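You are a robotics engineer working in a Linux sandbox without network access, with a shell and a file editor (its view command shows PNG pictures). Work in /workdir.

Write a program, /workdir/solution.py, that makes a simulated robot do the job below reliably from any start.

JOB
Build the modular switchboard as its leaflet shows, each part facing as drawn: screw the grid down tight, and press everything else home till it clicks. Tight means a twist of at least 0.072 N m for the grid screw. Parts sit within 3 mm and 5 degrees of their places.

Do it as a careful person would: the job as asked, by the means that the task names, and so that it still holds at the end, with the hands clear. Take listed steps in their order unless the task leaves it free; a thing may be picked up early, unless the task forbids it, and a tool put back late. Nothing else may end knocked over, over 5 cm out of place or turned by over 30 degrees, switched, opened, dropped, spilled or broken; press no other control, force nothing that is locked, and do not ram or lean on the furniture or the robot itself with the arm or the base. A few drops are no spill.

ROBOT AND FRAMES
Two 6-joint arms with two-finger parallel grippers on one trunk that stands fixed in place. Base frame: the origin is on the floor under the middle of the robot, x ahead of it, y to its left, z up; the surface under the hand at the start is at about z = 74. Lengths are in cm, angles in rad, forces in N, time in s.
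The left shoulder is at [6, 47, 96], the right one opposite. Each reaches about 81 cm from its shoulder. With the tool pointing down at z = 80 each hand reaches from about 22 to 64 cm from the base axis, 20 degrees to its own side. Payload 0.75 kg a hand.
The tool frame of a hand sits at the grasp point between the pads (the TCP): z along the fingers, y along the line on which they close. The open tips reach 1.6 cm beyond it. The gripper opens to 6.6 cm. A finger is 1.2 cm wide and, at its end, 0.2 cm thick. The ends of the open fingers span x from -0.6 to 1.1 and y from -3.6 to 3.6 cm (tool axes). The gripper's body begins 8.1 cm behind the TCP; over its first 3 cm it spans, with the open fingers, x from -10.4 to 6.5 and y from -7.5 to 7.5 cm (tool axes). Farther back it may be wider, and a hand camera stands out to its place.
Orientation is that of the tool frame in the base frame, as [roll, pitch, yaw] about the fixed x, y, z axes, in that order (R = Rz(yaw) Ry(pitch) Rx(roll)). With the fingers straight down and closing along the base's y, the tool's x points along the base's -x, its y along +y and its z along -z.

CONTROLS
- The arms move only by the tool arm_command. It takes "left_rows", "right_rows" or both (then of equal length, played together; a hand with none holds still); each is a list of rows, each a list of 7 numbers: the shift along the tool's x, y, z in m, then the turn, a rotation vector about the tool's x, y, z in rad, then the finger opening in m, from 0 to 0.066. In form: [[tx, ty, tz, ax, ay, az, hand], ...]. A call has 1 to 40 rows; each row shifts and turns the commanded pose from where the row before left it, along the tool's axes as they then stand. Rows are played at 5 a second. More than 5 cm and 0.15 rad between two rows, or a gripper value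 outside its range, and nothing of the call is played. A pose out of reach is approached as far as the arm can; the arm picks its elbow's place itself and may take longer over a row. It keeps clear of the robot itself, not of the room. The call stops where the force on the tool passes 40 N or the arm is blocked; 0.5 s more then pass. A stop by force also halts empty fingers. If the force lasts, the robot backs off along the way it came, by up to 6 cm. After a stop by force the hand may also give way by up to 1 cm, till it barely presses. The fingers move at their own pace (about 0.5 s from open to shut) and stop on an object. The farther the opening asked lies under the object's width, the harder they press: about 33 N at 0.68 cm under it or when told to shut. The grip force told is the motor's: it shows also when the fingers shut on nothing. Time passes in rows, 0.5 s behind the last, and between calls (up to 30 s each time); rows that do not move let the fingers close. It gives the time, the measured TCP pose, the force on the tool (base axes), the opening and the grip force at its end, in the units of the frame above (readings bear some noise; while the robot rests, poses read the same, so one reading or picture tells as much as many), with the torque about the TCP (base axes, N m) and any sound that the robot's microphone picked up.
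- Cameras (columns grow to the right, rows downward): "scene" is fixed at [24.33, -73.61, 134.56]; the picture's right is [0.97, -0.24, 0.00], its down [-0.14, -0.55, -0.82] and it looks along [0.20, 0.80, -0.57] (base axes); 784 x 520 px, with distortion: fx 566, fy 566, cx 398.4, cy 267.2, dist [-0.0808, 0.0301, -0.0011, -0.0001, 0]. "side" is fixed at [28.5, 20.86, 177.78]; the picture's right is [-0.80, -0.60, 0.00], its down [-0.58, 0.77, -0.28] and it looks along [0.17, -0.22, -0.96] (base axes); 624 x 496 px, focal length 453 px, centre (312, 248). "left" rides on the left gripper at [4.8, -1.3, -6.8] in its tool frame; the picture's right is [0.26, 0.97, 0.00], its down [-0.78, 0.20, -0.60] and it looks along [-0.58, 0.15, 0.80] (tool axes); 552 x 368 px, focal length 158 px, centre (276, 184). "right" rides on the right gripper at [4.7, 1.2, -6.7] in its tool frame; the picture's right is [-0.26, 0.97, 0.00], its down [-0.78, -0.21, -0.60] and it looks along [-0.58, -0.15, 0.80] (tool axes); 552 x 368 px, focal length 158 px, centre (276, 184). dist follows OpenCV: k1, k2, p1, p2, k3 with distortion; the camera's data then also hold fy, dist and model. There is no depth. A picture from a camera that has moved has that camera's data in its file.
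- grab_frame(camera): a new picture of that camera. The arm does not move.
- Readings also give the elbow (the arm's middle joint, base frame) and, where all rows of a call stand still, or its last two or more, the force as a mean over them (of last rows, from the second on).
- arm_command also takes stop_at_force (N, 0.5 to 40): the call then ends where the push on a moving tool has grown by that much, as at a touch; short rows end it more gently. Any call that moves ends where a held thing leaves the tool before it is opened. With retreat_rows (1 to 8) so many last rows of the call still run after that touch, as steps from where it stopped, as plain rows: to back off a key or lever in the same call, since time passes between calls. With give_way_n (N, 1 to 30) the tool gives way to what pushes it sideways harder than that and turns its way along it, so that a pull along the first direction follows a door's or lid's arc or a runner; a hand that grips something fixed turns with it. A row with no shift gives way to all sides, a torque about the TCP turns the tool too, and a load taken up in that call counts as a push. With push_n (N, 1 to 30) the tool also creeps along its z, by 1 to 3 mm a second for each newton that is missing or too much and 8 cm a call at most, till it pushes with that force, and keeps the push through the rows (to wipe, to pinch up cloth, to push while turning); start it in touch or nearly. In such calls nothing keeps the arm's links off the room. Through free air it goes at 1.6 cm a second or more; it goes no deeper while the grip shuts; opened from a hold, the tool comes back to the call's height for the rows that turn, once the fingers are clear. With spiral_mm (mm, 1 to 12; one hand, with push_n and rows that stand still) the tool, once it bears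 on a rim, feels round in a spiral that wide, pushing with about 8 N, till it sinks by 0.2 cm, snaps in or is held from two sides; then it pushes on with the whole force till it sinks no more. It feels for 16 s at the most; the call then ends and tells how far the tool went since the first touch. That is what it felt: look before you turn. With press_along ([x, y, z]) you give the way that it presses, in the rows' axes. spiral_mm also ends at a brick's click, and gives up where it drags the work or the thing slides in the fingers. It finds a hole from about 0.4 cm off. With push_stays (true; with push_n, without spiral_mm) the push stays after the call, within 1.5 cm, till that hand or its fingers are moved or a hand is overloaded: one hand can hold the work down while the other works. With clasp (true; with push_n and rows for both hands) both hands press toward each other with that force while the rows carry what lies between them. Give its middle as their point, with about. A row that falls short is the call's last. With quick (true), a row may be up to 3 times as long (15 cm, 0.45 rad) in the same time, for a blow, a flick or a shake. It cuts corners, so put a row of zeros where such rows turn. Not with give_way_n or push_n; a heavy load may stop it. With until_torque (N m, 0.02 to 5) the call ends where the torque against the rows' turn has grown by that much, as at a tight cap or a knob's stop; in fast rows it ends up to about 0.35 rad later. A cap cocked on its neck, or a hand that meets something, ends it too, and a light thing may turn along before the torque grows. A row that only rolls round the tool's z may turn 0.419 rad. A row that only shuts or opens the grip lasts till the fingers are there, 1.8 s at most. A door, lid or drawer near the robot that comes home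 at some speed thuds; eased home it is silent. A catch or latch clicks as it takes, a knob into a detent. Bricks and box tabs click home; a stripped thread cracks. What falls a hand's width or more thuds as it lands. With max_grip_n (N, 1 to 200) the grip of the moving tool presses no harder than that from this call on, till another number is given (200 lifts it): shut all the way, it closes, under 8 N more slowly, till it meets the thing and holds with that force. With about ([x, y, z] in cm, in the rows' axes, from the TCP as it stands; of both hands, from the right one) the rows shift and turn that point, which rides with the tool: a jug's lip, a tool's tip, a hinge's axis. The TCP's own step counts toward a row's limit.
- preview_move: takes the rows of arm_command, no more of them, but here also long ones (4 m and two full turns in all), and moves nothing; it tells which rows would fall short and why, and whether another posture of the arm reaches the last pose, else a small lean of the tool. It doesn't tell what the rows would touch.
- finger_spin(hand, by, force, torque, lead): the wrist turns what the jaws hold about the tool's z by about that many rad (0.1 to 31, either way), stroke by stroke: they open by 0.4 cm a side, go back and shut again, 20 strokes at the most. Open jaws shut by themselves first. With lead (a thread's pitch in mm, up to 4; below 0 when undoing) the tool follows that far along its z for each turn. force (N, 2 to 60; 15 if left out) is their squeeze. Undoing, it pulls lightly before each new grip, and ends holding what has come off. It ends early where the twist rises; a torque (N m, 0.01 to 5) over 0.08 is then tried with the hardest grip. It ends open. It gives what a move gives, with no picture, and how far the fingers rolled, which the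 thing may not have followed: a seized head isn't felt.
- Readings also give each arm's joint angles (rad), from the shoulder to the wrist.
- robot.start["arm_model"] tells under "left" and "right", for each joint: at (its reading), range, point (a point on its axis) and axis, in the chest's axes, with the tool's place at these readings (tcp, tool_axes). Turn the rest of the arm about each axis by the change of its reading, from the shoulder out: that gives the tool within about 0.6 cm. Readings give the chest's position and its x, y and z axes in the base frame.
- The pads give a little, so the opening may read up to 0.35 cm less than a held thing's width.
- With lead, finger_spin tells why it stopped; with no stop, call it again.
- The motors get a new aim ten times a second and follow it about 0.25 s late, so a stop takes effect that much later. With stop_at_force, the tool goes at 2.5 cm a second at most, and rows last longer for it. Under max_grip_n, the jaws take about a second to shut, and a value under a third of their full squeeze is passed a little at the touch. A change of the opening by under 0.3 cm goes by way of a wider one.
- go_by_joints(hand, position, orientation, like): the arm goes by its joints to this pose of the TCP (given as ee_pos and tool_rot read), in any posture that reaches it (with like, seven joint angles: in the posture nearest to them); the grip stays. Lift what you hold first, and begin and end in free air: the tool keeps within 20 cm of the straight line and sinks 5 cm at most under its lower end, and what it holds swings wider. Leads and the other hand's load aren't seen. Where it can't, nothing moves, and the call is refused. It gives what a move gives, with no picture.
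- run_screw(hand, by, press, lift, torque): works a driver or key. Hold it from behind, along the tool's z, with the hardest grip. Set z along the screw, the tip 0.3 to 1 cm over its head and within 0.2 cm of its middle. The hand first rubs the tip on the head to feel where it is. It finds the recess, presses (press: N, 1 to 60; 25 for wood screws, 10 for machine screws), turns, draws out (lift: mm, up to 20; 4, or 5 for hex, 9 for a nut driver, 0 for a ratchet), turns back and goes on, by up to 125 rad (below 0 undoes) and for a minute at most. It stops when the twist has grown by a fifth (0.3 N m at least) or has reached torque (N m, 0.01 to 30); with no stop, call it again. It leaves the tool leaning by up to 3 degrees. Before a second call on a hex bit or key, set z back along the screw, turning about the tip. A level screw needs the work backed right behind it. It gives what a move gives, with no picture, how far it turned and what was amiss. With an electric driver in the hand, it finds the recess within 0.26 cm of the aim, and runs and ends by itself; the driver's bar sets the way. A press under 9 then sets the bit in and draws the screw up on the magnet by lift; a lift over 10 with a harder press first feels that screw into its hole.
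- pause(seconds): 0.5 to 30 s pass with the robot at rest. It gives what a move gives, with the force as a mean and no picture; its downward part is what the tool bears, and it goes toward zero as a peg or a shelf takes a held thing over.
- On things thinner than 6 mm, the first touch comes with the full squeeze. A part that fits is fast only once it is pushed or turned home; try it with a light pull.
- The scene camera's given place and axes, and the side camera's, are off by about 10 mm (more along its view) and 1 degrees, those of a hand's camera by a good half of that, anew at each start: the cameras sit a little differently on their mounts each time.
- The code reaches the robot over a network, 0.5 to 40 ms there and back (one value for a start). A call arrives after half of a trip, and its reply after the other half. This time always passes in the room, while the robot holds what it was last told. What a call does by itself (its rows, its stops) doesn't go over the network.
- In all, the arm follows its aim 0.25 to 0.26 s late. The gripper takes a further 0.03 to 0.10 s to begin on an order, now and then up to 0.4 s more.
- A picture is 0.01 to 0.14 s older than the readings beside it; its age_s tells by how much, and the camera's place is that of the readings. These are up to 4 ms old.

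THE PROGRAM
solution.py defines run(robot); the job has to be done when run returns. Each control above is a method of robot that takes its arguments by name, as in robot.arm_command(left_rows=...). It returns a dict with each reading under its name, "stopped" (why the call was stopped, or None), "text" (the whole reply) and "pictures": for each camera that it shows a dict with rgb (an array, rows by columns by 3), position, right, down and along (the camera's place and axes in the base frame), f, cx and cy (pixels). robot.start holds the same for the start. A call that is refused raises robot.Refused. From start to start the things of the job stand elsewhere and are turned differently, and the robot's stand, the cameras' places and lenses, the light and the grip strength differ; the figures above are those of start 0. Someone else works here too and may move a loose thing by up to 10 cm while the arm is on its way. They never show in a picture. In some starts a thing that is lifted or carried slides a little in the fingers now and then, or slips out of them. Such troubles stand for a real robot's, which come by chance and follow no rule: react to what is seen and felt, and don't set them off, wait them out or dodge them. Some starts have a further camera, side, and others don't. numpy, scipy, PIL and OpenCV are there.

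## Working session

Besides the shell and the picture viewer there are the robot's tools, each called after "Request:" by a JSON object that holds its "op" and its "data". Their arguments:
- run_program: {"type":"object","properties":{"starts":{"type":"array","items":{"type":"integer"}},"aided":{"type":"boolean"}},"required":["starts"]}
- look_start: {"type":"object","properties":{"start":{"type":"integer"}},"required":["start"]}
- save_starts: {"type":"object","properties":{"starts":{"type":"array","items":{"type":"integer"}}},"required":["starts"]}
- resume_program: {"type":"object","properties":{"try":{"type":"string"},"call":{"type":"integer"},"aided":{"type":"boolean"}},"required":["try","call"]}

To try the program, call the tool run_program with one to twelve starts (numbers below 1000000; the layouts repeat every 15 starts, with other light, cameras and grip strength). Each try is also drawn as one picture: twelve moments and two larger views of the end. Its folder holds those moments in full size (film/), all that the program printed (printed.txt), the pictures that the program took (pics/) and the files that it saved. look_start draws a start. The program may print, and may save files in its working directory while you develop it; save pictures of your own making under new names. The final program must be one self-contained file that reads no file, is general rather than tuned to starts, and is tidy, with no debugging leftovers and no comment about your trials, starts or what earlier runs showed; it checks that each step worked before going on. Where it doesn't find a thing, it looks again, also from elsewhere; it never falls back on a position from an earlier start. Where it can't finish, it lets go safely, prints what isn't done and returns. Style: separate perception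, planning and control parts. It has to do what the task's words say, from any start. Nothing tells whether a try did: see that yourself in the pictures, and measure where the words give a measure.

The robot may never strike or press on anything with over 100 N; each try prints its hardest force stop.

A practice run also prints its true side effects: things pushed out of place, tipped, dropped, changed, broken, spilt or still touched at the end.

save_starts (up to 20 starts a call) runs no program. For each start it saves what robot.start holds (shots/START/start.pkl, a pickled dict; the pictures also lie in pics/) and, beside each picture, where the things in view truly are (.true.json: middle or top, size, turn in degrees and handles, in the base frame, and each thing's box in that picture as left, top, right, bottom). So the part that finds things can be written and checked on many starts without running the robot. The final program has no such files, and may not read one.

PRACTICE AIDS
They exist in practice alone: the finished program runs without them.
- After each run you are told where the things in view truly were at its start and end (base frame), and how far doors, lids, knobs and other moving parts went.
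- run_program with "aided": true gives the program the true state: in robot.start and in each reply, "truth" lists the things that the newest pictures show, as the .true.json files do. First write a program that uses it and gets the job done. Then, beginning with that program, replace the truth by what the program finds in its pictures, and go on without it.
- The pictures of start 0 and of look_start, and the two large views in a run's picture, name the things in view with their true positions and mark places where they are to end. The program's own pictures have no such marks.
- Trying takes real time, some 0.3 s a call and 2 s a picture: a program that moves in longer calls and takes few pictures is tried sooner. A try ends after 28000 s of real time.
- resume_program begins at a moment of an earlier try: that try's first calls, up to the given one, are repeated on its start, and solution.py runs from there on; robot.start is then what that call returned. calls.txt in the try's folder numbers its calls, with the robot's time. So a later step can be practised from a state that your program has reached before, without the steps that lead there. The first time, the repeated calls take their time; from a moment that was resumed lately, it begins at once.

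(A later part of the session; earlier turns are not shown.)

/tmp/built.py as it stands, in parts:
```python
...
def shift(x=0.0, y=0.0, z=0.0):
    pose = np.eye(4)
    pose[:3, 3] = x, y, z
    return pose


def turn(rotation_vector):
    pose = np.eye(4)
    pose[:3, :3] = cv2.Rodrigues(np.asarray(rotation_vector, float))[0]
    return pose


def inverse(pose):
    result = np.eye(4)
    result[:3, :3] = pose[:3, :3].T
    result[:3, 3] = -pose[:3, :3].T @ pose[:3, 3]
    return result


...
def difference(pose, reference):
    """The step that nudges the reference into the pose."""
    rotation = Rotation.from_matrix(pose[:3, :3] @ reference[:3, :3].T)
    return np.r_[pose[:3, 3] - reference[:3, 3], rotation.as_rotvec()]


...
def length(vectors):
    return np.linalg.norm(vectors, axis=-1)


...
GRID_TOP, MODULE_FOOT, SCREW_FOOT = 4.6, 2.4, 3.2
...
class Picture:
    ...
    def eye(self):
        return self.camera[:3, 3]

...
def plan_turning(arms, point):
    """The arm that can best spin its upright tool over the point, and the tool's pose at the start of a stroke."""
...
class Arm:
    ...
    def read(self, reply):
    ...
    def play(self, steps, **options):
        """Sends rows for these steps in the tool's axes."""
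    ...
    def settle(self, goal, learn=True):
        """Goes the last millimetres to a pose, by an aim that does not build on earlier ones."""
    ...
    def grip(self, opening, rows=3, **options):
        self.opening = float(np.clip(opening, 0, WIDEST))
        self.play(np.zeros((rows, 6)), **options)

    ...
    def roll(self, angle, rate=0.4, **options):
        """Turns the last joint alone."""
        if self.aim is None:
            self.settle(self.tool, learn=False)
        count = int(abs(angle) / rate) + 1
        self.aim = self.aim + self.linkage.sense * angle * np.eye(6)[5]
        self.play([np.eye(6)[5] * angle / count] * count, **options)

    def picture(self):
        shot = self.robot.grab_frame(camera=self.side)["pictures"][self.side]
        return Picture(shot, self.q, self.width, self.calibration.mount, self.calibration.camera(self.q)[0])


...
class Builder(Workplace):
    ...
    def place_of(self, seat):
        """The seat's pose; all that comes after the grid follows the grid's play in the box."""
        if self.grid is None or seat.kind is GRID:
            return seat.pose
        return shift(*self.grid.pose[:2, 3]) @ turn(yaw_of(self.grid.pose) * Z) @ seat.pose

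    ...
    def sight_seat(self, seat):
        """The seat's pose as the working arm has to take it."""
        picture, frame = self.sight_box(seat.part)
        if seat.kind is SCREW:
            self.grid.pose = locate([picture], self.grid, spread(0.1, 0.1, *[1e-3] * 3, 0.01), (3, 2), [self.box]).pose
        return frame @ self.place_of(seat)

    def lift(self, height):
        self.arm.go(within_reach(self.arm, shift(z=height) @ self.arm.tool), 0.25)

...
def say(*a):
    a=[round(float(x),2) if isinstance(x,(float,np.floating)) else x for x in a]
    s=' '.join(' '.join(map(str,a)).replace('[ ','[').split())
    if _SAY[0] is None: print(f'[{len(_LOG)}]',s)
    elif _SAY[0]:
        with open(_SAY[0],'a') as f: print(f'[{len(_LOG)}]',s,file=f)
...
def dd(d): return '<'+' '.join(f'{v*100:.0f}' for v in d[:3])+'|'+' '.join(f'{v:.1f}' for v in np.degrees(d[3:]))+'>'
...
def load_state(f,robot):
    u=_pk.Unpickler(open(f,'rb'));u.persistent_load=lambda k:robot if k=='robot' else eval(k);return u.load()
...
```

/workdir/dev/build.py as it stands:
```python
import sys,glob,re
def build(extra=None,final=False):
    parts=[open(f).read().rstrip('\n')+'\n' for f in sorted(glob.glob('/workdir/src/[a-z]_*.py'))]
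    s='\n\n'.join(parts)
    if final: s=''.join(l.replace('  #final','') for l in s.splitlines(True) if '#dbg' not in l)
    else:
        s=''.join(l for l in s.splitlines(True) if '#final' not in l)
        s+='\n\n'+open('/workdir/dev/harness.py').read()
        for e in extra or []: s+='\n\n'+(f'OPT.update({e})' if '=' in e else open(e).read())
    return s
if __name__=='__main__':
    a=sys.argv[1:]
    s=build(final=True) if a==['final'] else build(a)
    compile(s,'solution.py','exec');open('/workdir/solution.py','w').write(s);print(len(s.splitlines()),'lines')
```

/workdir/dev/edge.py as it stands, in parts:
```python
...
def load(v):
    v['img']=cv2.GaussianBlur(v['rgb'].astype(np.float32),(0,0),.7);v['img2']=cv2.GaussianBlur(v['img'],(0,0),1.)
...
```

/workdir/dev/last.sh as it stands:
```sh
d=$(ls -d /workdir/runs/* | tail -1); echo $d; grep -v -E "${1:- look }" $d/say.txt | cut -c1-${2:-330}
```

```bash
cd /workdir && grep -E "turn rate" runs/020*/say.txt | sed -E 's/stopped in (row [0-9]+).*None in hand/\1/' | cut -c1-130; sed -n '355,368p' runs/030_start21/calls.txt | cut -c1-100; cat > dev/x7.py <<'EOF'
def experiment(robot):
    J=load_state('/workdir/runs/030_start21/state4.pkl',robot);arm=J.arms[1];J.arm=arm
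    for a in J.arms: a.read(robot.start);a.aim=None
    seat=J.seats[3];place=J.place_of(seat)
    def t6(): return float(-Rotation.from_euler('xyz',arm.reply['right_tool_rot']).as_matrix()[:,2]@arm.reply['right_ft_torque'])
    def yaw():
        arm.picture();return [t for t in robot.truth if 'screw' in t['name']][:1]
    _,start=plan_turning([arm],[*place[:2,3],GRID_TOP]);start=inverse(place)@start
    arm.grip(1.4);J.lift(1.3);say(yaw())
    for rate,T in ((.03,.02),(.03,.03),(.03,.04),(.1,.03),(.1,.05),(.37,.05),(.37,.08)):
        arm.roll(-2.6-arm.q[5]);b=arm.q[5];arm.roll(rate*12,rate,until_torque=T);say('air',rate,T,bool(arm.stopped),arm.q[5]-b,t6())
    def creep():
        o=[]
        for k in range(10):
            b=arm.q[5];arm.roll(.012);o.append(f'{(arm.q[5]-b)*1e3:.0f}:{t6():.2f}')
        return ' '.join(o)
    say('air creep',creep())
    for h,x,T in ((.12,.1,0),(.12,.3,0),(.12,.1,.08),(.12,.1,.095),(.12,.3,.095),(.12,.3,.11),(.12,.3,.13),(.2,.3,.095)):
        arm.roll(-2.6-arm.q[5]);arm.settle(shift(z=1.15)@J.sight_seat(seat)@start);goal=shift(z=h)@J.sight_seat(seat)@start@shift(-x)
        for _ in range(6):
            arm.settle(goal,learn=False);d=difference(arm.tool,goal)
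            if length(d[:2])<.08 and abs(d[2])<.04: break
        arm.grip(0,4);b=arm.q[5];w=arm.width
        if T: arm.roll(.4,.03,until_torque=T);r=(bool(arm.stopped),round(float(arm.q[5]-b),2),round(t6(),2))
        else: r=creep()
        say(h,x,T,dd(d),'w',w,arm.width,r,arm.force,[t['yaw'] for t in yaw()])
        arm.grip(1.4);J.lift(1.3)
EOF
python3 dev/build.py dev/x7.py
```

```text
[12] turn rate 0.05 T 0.04 0.06 -0.07 q6 1.30 row 10 [ 0.22 -0.03  1.36] w 0.78 g 33.1 yaw -114.0 lead6 -0.65
[23] turn rate 0.05 T 0.06 0.0 -0.01 q6 1.06 row 5 [ 0.15 -0.05  1.41] w 0.78 g 32.9 yaw -114.0 lead6 -0.36
[34] turn rate 0.05 T 0.08 -0.01 -0.02 q6 1.04 row 5 [ 0.12 -0.04  1.49] w 0.78 g 32.6 yaw -114.0 lead6 -1.35
[45] turn rate 0.05 T 0.1 0.01 -0.01 q6 1.04 row 5 [ 0.17 -0.04  1.48] w 0.78 g 32.9 yaw -114.0 lead6 -0.61
[56] turn rate 0.05 T 0.12 0.02 -0.06 q6 1.64 row 17 [ 0.33 -0.02  1.39] w 0.76 g 33.4 yaw -144.0 lead6 1.38
[67] turn rate 0.15 T 0.1 -0.02 -0.03 q6 1.47 row 7 [ 0.36 -0.03  1.44] w 0.73 g 33.0 yaw -143.0 lead6 0.1
[78] turn rate 0.15 T 0.13 0.04 -0.03 q6 2.55 row 15 [ 0.76 -0.03  1.45] w 0.76 g 32.8 yaw -157.0 lead6 2.51
[89] turn rate 0.4 T 0.13 0.06 -0.14 q6 2.43 row 7 [ 0.48 -0.03  1.47] w 0.73 g 32.7 yaw -156.0 lead6 1.53
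[100] turn rate 0.4 T 0.16 -0.01 -0.1 q6 1.99 row 6 [ 0.59 -0.11  1.36] w 0.78 g 33.2 yaw -156.0 lead6 -1.23
[111] turn rate 0.4 T 0.2 0.04 0.06 q6 2.79 None None in hand [ 0.17 -0.18  1.58] w 0.76 g 32.6 yaw -156.0 lead6 25.95
[122] turn rate 0.4 T 0.3 0.05 -0.01 q6 2.73 None None in hand [-0.19  0.26  1.38] w 0.0 g 23.4 yaw 31.0 lead6 18.44
355 499.4 s arm_command
356 500.6 s arm_command
357 503.9 s arm_command
358 503.9 s grab_frame
359 504.8 s go_by_joints
360 504.8 s grab_frame
361 505.6 s go_by_joints
362 507.0 s arm_command
363 511.1 s arm_command
364 512.5 s arm_command
365 513.6 s arm_command
366 516.7 s arm_command
367 516.8 s grab_frame
368 517.6 s go_by_joints
1957 lines
```

Request:
{"op": "resume_program", "data": {"try": "030_start21", "call": 366, "aided": true}}

```text
start 21: the program ran to its end; ended at 665 s after 135 calls; force stops 0; side effects: none; picture: runs/031_start21/film.png
truly, at the start (base frame, cm): grey module grid middle [36.2, 24.0, 77.6], turned -90.0 degrees; blue neutral bar middle [53.6, -17.1, 75.9], turned -177.0 degrees; green earth bar middle [57.2, -23.5, 75.9], turned -90.0 degrees; amber indicator module middle [31.3, -40.6, 76.9], turned -34.0 degrees; white rocker switch middle [33.7, -18.2, 76.9], turned 67.0 degrees; white rocker switch middle [40.0, -32.4, 76.9], turned -90.0 degrees; white rocker switch middle [29.9, -27.0, 76.9], turned 85.0 degrees; fan regulator middle [48.8, -39.3, 77.4], turned 155.0 degrees; red power switch middle [32.5, -32.4, 76.9], turned -90.0 degrees; socket module middle [49.0, -31.3, 76.9], turned 24.0 degrees; cream blank module middle [37.1, -26.5, 76.9], turned -30.0 degrees; white rocker switch middle [52.2, -22.0, 76.9], turned 146.0 degrees; grey bell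 push middle [46.1, -22.3, 76.9], turned -11.0 degrees; white cover plate middle [51.8, 24.0, 77.7], turned -90.0 degrees; black regulator knob middle [55.7, -39.5, 75.9], turned 90.0 degrees; wooden wall box middle [40.2, -3.0, 77.7], turned -90.0 degrees
truly, at the end (base frame, cm): grey module grid middle [40.2, -2.9, 79.5], turned -91.0 degrees; blue neutral bar middle [43.2, -3.1, 76.5], turned -91.0 degrees; green earth bar middle [37.2, -2.9, 76.5], turned -90.0 degrees; grid screw middle [40.0, -12.0, 79.3], turned 151.0 degrees; amber indicator module middle [31.3, -40.6, 76.9], turned -34.0 degrees; white rocker switch middle [33.7, -18.2, 76.9], turned 67.0 degrees; white rocker switch middle [40.0, -32.4, 76.9], turned -90.0 degrees; white rocker switch middle [29.9, -27.0, 76.9], turned 85.0 degrees; fan regulator middle [48.8, -39.3, 77.4], turned 155.0 degrees; red power switch middle [32.5, -32.4, 76.9], turned -90.0 degrees; socket module middle [49.0, -31.3, 76.9], turned 24.0 degrees; cream blank module middle [37.1, -26.5, 76.9], turned -30.0 degrees; white rocker switch middle [52.3, -22.0, 76.9], turned 144.0 degrees; grey bell push middle [46.1, -22.3, 76.9], turned -11.0 degrees; white cover plate middle [51.8, 24.0, 77.7], turned -90.0 degrees; black regulator knob middle [55.7, -39.5, 75.9], turned 90.0 degrees
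```

```bash
cd /workdir && sh dev/last.sh " look | found | align | confirm " 420 | head -40
```

```text
/workdir/runs/031_start21
[4] [{'name': 'grid screw', 'centre': [40.1, -12.0, 79.3], 'size': [0.9, 0.9, 1.8], 'yaw': -85.0, 'tilt': 0, 'foot_top_z': [78.4, 80.2]}]
[6] air 0.03 0.02 False 0.36 0.04
[8] air 0.03 0.03 False 0.35 0.0
[10] air 0.03 0.04 False 0.36 0.02
[12] air 0.1 0.03 False 1.19 0.03
[14] air 0.1 0.05 False 1.19 0.01
[16] air 0.37 0.05 False 4.43 -0.02
[18] air 0.37 0.08 False 4.42 0.02
[28] air creep 18:0.05 12:0.02 11:0.03 9:0.05 15:0.03 15:-0.03 8:0.05 17:0.03 6:-0.00 21:-0.00
[46] 0.12 0.1 0 <3 -3 -2|-0.0 0.0 -0.3> w 0.78 0.78 3:0.04 12:0.03 11:0.03 14:0.00 14:0.05 6:0.02 12:0.04 10:0.07 13:0.03 13:0.07 [4.9 3.6 0.1] [-92.0]
[65] 0.12 0.3 0 <2 -5 1|0.1 -0.1 -0.2> w 0.78 0.78 6:0.06 14:0.02 4:0.02 18:0.09 12:0.08 6:0.09 14:0.03 14:0.03 10:0.03 15:0.02 [-2.3 -3.6 5.4] [-98.0]
[75] 0.12 0.1 0.08 <4 -5 1|-0.1 0.1 -0.1> w 0.73 0.73 (False, 0.39, 0.03) [0.2 -0.2 7.3] [-122.0]
[87] 0.12 0.1 0.1 <3 -5 1|0.2 -0.1 -0.1> w 0.73 0.73 (False, 0.4, 0.06) [-1.3 -1. 0.6] [-144.0]
[97] 0.12 0.3 0.1 <0 -5 -2|-0.1 -0.2 -0.2> w 0.74 0.74 (False, 0.39, 0.08) [-1.1 -1.1 2.8] [-166.0]
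[111] 0.12 0.3 0.11 <5 2 3|0.1 0.0 -0.2> w 0.78 0.78 (False, 0.39, 0.02) [3.9 3. 0.6] [172.0]
[121] 0.12 0.3 0.13 <-0 -5 -1|0.0 -0.2 -0.3> w 0.78 0.78 (False, 0.39, 0.11) [-1.8 -0.4 2.5] [152.0]
[133] 0.2 0.3 0.1 <1 -3 -3|-0.1 0.1 -0.1> w 0.73 0.0 (False, 0.38, 0.03) [3.2 3.4 0.3] [151.0]
[135] END clock 664.9 real 276.15 cpu 2.01
```

```bash
cd /workdir && tail -2 runs/031_start21/calls.txt && python3 - <<'EOF'
s=open('dev/x7.py').read()
a=s.index("    for rate,T in ((.03,.02)")
s=s[:a]+'''    for h,x,Ts in ((.06,.2,(.08,.08,.08,.08)),(.06,.2,(.08,.09,.09,.1)),(.06,.2,(.09,.1,.11,.12,1)),(.06,.34,(.09,.1,.11,.12,1)),(.06,.05,(.09,.1,.11,.12,1)),(-.05,.2,(.09,.1,.11,.12,1))):
        arm.roll(-2.6-arm.q[5]);arm.settle(shift(z=1.15)@J.sight_seat(seat)@start);goal=shift(z=h)@J.sight_seat(seat)@start@shift(-x)
        for _ in range(6):
            arm.settle(goal,learn=False);d=difference(arm.tool,goal)
            if length(d[:2])<.08 and abs(d[2])<.04: break
        arm.grip(0,4);say('GRIP',h,x,dd(d),'w',arm.width,arm.force)
        for T in Ts:
            b=arm.q[5];arm.play([np.eye(6)[5]*.04]*10,until_torque=T)
            say(' ',T,bool(arm.stopped),arm.q[5]-b,t6(),'w',arm.width,arm.force[2],dd(difference(arm.tool,goal))[:-15],[t['yaw'] for t in yaw()])
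        arm.grip(1.4);J.lift(1.3)
'''
open('dev/x7.py','w').write(s)
EOF
python3 dev/build.py dev/x7.py
```

```text
500 663.8 s arm_command
501 664.9 s arm_command
1949 lines
```

Request:
{"op": "resume_program", "data": {"try": "031_start21", "call": 501, "aided": true}}

```text
start 21: the program ran to its end; ended at 820 s after 119 calls; force stops 0; side effects: none; picture: runs/032_start21/film.png
truly, at the start (base frame, cm): grey module grid middle [36.2, 24.0, 77.6], turned -90.0 degrees; blue neutral bar middle [53.6, -17.1, 75.9], turned -177.0 degrees; green earth bar middle [57.2, -23.5, 75.9], turned -90.0 degrees; amber indicator module middle [31.3, -40.6, 76.9], turned -34.0 degrees; white rocker switch middle [33.7, -18.2, 76.9], turned 67.0 degrees; white rocker switch middle [40.0, -32.4, 76.9], turned -90.0 degrees; white rocker switch middle [29.9, -27.0, 76.9], turned 85.0 degrees; fan regulator middle [48.8, -39.3, 77.4], turned 155.0 degrees; red power switch middle [32.5, -32.4, 76.9], turned -90.0 degrees; socket module middle [49.0, -31.3, 76.9], turned 24.0 degrees; cream blank module middle [37.1, -26.5, 76.9], turned -30.0 degrees; white rocker switch middle [52.2, -22.0, 76.9], turned 146.0 degrees; grey bell push middle [46.1, -22.3, 76.9], turned -11.0 degrees; white cover plate middle [51.8, 24.0, 77.7], turned -90.0 degrees; black regulator knob middle [55.7, -39.5, 75.9], turned 90.0 degrees; wooden wall box middle [40.2, -3.0, 77.7], turned -90.0 degrees
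truly, at the end (base frame, cm): grey module grid middle [40.2, -2.9, 79.5], turned -91.0 degrees; blue neutral bar middle [43.2, -3.1, 76.5], turned -91.0 degrees; green earth bar middle [37.2, -2.9, 76.5], turned -90.0 degrees; grid screw middle [40.0, -12.0, 79.3], turned 102.0 degrees; grid screw middle [50.8, -13.8, 76.1], turned -27.0 degrees; amber indicator module middle [31.3, -40.6, 76.9], turned -34.0 degrees; white rocker switch middle [33.7, -18.2, 76.9], turned 67.0 degrees; white rocker switch middle [40.0, -32.4, 76.9], turned -90.0 degrees; white rocker switch middle [29.9, -27.0, 76.9], turned 85.0 degrees; fan regulator middle [48.8, -39.3, 77.4], turned 155.0 degrees; red power switch middle [32.5, -32.4, 76.9], turned -90.0 degrees; socket module middle [49.0, -31.3, 76.9], turned 24.0 degrees; cream blank module middle [37.1, -26.5, 76.9], turned -30.0 degrees; white rocker switch middle [52.2, -22.0, 76.9], turned 144.0 degrees; grey bell push middle [46.1, -22.3, 76.9], turned -11.0 degrees; white cover plate middle [51.8, 24.0, 77.7], turned -90.0 degrees
```

```bash
cd /workdir && sh dev/last.sh " look | found | align | confirm " 200 | head -50
```

```text
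/workdir/runs/032_start21
[4] [{'name': 'grid screw', 'centre': [40.0, -12.0, 79.3], 'size': [0.9, 0.9, 1.8], 'yaw': 151.0, 'tilt': 0, 'foot_top_z': [78.4, 80.2]}]
[11] GRIP 0.06 0.2 <5 -2 4|0.1 0.0 0.0> w 0.79 [-4.6 -6.5 2.1]
[13] 0.08 False 0.38 0.12 w 0.77 3.0 <12 3 3| [145.0]
[15] 0.08 False 0.4 0.15 w 0.77 0.5 <9 14 3| [137.0]
[17] 0.08 False 0.4 0.11 w 0.79 1.0 <15 17 4 [134.0]
[19] 0.08 False 0.4 0.12 w 0.77 1.3 <23 14 5 [126.0]
[27] GRIP 0.06 0.2 <5 -5 0|-0.3 0.1 -0.3> w 0.74 [0.5 0.5 7.7]
[29] 0.08 True 0.04 -0.09 w 0.74 2.4 <8 -6 1| [126.0]
[31] 0.09 False 0.38 0.04 w 0.75 -0.8 <5 0 3|- [126.0]
[33] 0.09 False 0.39 0.08 w 0.73 -0.5 <-1 12 5|- [125.0]
[35] 0.1 False 0.39 0.07 w 0.78 1.9 <3 23 6| [125.0]
[45] GRIP 0.06 0.2 <1 -1 1|-0.2 -0.0 -0.0> w 0.77 [2.2 2.2 0.7]
[47] 0.09 False 0.4 0.06 w 0.79 -0.2 <-11 5 5|- [125.0]
[49] 0.1 False 0.39 0.06 w 0.73 -0.5 <-15 22 12| [125.0]
[51] 0.11 False 0.4 0.13 w 0.78 -2.5 <-8 36 19| [125.0]
[53] 0.12 False 0.41 0.03 w 0.74 -3.5 <14 29 23| [125.0]
[55] 1 False 0.4 0.02 w 0.73 -5.4 <23 3 34|0 [125.0]
[63] GRIP 0.06 0.34 <3 -3 1|0.3 0.1 0.0> w 0.77 [-0.6 -1.5 4.9]
[65] 0.09 False 0.39 0.07 w 0.79 3.7 <7 5 0 [119.0]
[67] 0.1 False 0.4 0.06 w 0.77 5.7 <10 13 -1| [116.0]
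[69] 0.11 False 0.4 0.11 w 0.77 2.3 <11 26 1| [113.0]
[71] 0.12 False 0.4 0.09 w 0.77 3.4 <28 21 2 [109.0]
[73] 1 False 0.4 0.14 w 0.77 4.8 <37 7 -1| [106.0]
[83] GRIP 0.06 0.05 <6 -5 2|0.1 0.0 -0.2> w 0.78 [0.9 1.4 0. ]
[85] 0.09 False 0.39 0.06 w 0.77 0.4 <0 -11 1|- [104.0]
[87] 0.1 False 0.4 0.07 w 0.79 0.3 <-11 0 1|- [103.0]
[89] 0.11 False 0.4 0.09 w 0.73 -1.0 <-9 11 10| [103.0]
[91] 0.12 False 0.4 0.08 w 0.78 0.5 <4 5 13| [103.0]
[93] 1 False 0.4 0.15 w 0.74 1.0 <9 -6 12|0 [103.0]
[106] GRIP -0.05 0.2 <12 -2 8|0.0 -0.1 -0.3> w 0.79 [0.9 -0.6 5.2]
[108] 0.09 True 0.05 -0.13 w 0.78 0.7 <14 -5 8 [104.0]
[110] 0.1 False 0.38 0.11 w 0.77 2.5 <10 -1 9|- [102.0]
[112] 0.11 False 0.4 0.09 w 0.79 -1.5 <2 8 12| [102.0]
[114] 0.12 False 0.4 0.01 w 0.78 -4.1 <11 14 12| [102.0]
[116] 1 False 0.4 0.05 w 0.79 -0.3 <19 4 9| [102.0]
[119] END clock 820.2 real 323.23 cpu 1.99
```

```bash
cd /workdir && tail -1 runs/032_start21/calls.txt && python3 - <<'EOF'
s=open('dev/x7.py').read()
a=s.index("    for h,x,Ts in")
s=s[:a]+'''    def grab(q6):
        arm.roll(q6-arm.q[5]);S=start@turn((q6+2.6)*Z)
        arm.settle(shift(z=1.15)@J.sight_seat(seat)@S);goal=shift(z=.08)@J.sight_seat(seat)@S@shift(-.2)
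        for _ in range(6):
            arm.settle(goal,learn=False);d=difference(arm.tool,goal)
            if length(d[:2])<.1 and abs(d[2])<.04: break
        arm.grip(0,4);say('GRIP',dd(d),'w',arm.width,arm.force)
    def step(a):
        arm.play([np.eye(6)[5]*a/4]*4);o=[t6()]
        for _ in range(3): arm.read(robot.pause(seconds=.5));o.append(t6())
        say(' ',np.array(o),np.mean(o),'w',arm.width,arm.force[2],[t['yaw'] for t in yaw()])
    for k in range(2):
        grab(-.5)
        for i in range(5): step(-.3 if k==0 else -.5)
        arm.grip(1.4);J.lift(1.3)
    for k in range(3):
        grab(-2.6)
        for i in range(5): step(.3)
        arm.grip(1.4);J.lift(1.3)
'''
open('dev/x7.py','w').write(s)
EOF
python3 dev/build.py dev/x7.py; ls v | head -50; grep -h -i -A6 '"name": "[^"]*driver' shots/1/pics/000_scene.true.json | head -20; python3 -c "
import json,glob
names={}
for f in glob.glob('shots/*/pics/*.true.json'):
    for t in json.load(open(f))['things']: names[t['name']]=t
print(list(names));print([t for n,t in names.items() if 'driv' in n])"
```

```text
620 820.2 s arm_command
1958 lines
a.png
b.png
m.png
m2.png
sc0.png
sc1.png
sc2.png
sc3.png
['grey module grid', 'blue neutral bar', 'green earth bar', 'grid screw', 'amber indicator module', 'white rocker switch', 'fan regulator', 'red power switch', 'socket module', 'cream blank module', 'grey bell push', 'white cover plate', 'black regulator knob', 'staircase test panel', 'wooden wall box']
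[]
```

Request:
{"op": "resume_program", "data": {"try": "032_start21", "call": 620, "aided": true}}

```text
start 21: the program ran to its end; ended at 980 s after 170 calls; force stops 0; side effects: none; picture: runs/033_start21/film.png
truly, at the start (base frame, cm): grey module grid middle [36.2, 24.0, 77.6], turned -90.0 degrees; blue neutral bar middle [53.6, -17.1, 75.9], turned -177.0 degrees; green earth bar middle [57.2, -23.5, 75.9], turned -90.0 degrees; amber indicator module middle [31.3, -40.6, 76.9], turned -34.0 degrees; white rocker switch middle [33.7, -18.2, 76.9], turned 67.0 degrees; white rocker switch middle [40.0, -32.4, 76.9], turned -90.0 degrees; white rocker switch middle [29.9, -27.0, 76.9], turned 85.0 degrees; fan regulator middle [48.8, -39.3, 77.4], turned 155.0 degrees; red power switch middle [32.5, -32.4, 76.9], turned -90.0 degrees; socket module middle [49.0, -31.3, 76.9], turned 24.0 degrees; cream blank module middle [37.1, -26.5, 76.9], turned -30.0 degrees; white rocker switch middle [52.2, -22.0, 76.9], turned 146.0 degrees; grey bell push middle [46.1, -22.3, 76.9], turned -11.0 degrees; white cover plate middle [51.8, 24.0, 77.7], turned -90.0 degrees; black regulator knob middle [55.7, -39.5, 75.9], turned 90.0 degrees; wooden wall box middle [40.2, -3.0, 77.7], turned -90.0 degrees
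truly, at the end (base frame, cm): grey module grid middle [40.2, -2.9, 79.5], turned -91.0 degrees; blue neutral bar middle [43.2, -3.1, 76.5], turned -91.0 degrees; green earth bar middle [37.2, -3.0, 76.5], turned -90.0 degrees; amber indicator module middle [31.3, -40.6, 76.9], turned -34.0 degrees; white rocker switch middle [33.7, -18.2, 76.9], turned 67.0 degrees; white rocker switch middle [40.0, -32.4, 76.9], turned -90.0 degrees; white rocker switch middle [29.9, -27.0, 76.9], turned 85.0 degrees; fan regulator middle [48.8, -39.3, 77.4], turned 155.0 degrees; red power switch middle [32.5, -32.4, 76.9], turned -90.0 degrees; socket module middle [49.0, -31.3, 76.9], turned 24.0 degrees; cream blank module middle [37.1, -26.5, 76.9], turned -30.0 degrees; white rocker switch middle [52.3, -22.0, 76.9], turned 144.0 degrees; grey bell push middle [46.1, -22.3, 76.9], turned -11.0 degrees; white cover plate middle [51.8, 24.0, 77.7], turned -90.0 degrees; black regulator knob middle [55.7, -39.5, 75.9], turned 90.0 degrees; wooden wall box middle [40.2, -3.0, 77.7], turned -91.0 degrees
```

```bash
cd /workdir && sh dev/last.sh " look | found | align | confirm " 200 | head -50
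```

```text
/workdir/runs/033_start21
[4] [{'name': 'grid screw', 'centre': [40.0, -12.0, 79.3], 'size': [0.9, 0.9, 1.8], 'yaw': 102.0, 'tilt': 0, 'foot_top_z': [78.4, 80.2]}]
[10] GRIP <3 -7 3|0.1 -0.1 0.0> w 0.77 [-6.7 -8.2 4.1]
[15] [-0.05 -0.02 -0.03 -0.04] -0.03 w 0.78 6.9 [102.0]
[20] [-0.11 -0.08 -0.05 -0.05] -0.07 w 0.79 6.7 [105.0]
[25] [-0.22 -0.14 -0.09 -0.11] -0.14 w 0.78 8.2 [107.0]
[30] [-0.23 -0.13 -0.15 -0.16] -0.17 w 0.77 8.9 [110.0]
[35] [-0.21 -0.14 -0.15 -0.15] -0.16 w 0.79 10.4 [112.0]
[37] ! w 1.4 right hand out of reach, approached as far as the arm can: row 9 (row 9: joint 6 at its end (1 is at the shoulder); short by 0.2 c
[43] GRIP <-6 4 1|0.2 0.1 -0.4> w 0.79 [-5.1 -6.6 1.2]
[48] [-0.09 -0.05 -0.1 -0.04] -0.07 w 0.78 4.4 [113.0]
[53] [-0.17 -0.14 -0.05 -0.11] -0.12 w 0.78 6.8 [133.0]
[58] [-0.12 -0.15 -0.15 -0.16] -0.14 w 0.79 11.9 [159.0]
[63] [-0.18 -0.1 -0.1 -0.11] -0.12 w 0.78 11.2 [169.0]
[68] [-0.06 -0.05 -0.03 -0.08] -0.06 w 0.77 13.3 [-173.0]
[70] ! w 1.38 right hand out of reach, approached as far as the arm can: row 1 (row 1: joint 6 at its end (1 is at the shoulder); short by 0.2 c
[77] GRIP <6 -1 1|0.2 -0.1 -0.2> w 0.76 [-0.1 -0.5 3.2]
[82] [0.04 0.05 0.04 0.03] 0.04 w 0.76 0.4 [171.0]
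[87] [0.13 0.07 0.04 0.06] 0.07 w 0.76 1.6 [157.0]
[92] [0.03 0.06 0.01 0.03] 0.03 w 0.74 3.6 [153.0]
[97] [0.13 0.1 0.09 0.1 ] 0.1 w 0.74 0.4 [152.0]
[102] [0.1 0.07 0.07 0.05] 0.07 w 0.75 1.8 [146.0]
[110] GRIP <1 -5 3|0.2 0.1 0.0> w 0.79 [1.6 1.1 6.9]
[115] [0.08 0.08 0.1 0.06] 0.08 w 0.77 3.8 [136.0]
[120] [0.05 0.04 0.02 0.02] 0.03 w 0.77 4.3 [135.0]
[125] [0.07 0.01 0.01 0. ] 0.02 w 0.77 5.0 [132.0]
[130] [0.1 0.06 0.03 0.02] 0.05 w 0.78 0.4 [129.0]
[135] [0.09 0.05 0.05 0.04] 0.06 w 0.77 2.5 [129.0]
[143] GRIP <-2 -2 3|0.0 0.3 -0.1> w 0.77 [-0.7 -0.7 7.3]
[148] [0.09 0.07 0.04 0.04] 0.06 w 0.79 5.6 [125.0]
[153] [0.1 0.07 0.06 0.06] 0.07 w 0.77 5.5 [124.0]
[158] [0.07 0.07 0.04 0.05] 0.06 w 0.78 5.5 [122.0]
[163] [0.05 0.01 0.03 0.02] 0.03 w 0.78 1.5 [117.0]
[168] [0.06 -0. -0.02 -0.01] 0.01 w 0.78 1.7 [116.0]
[170] END clock 979.5 real 453.44 cpu 1.7
```

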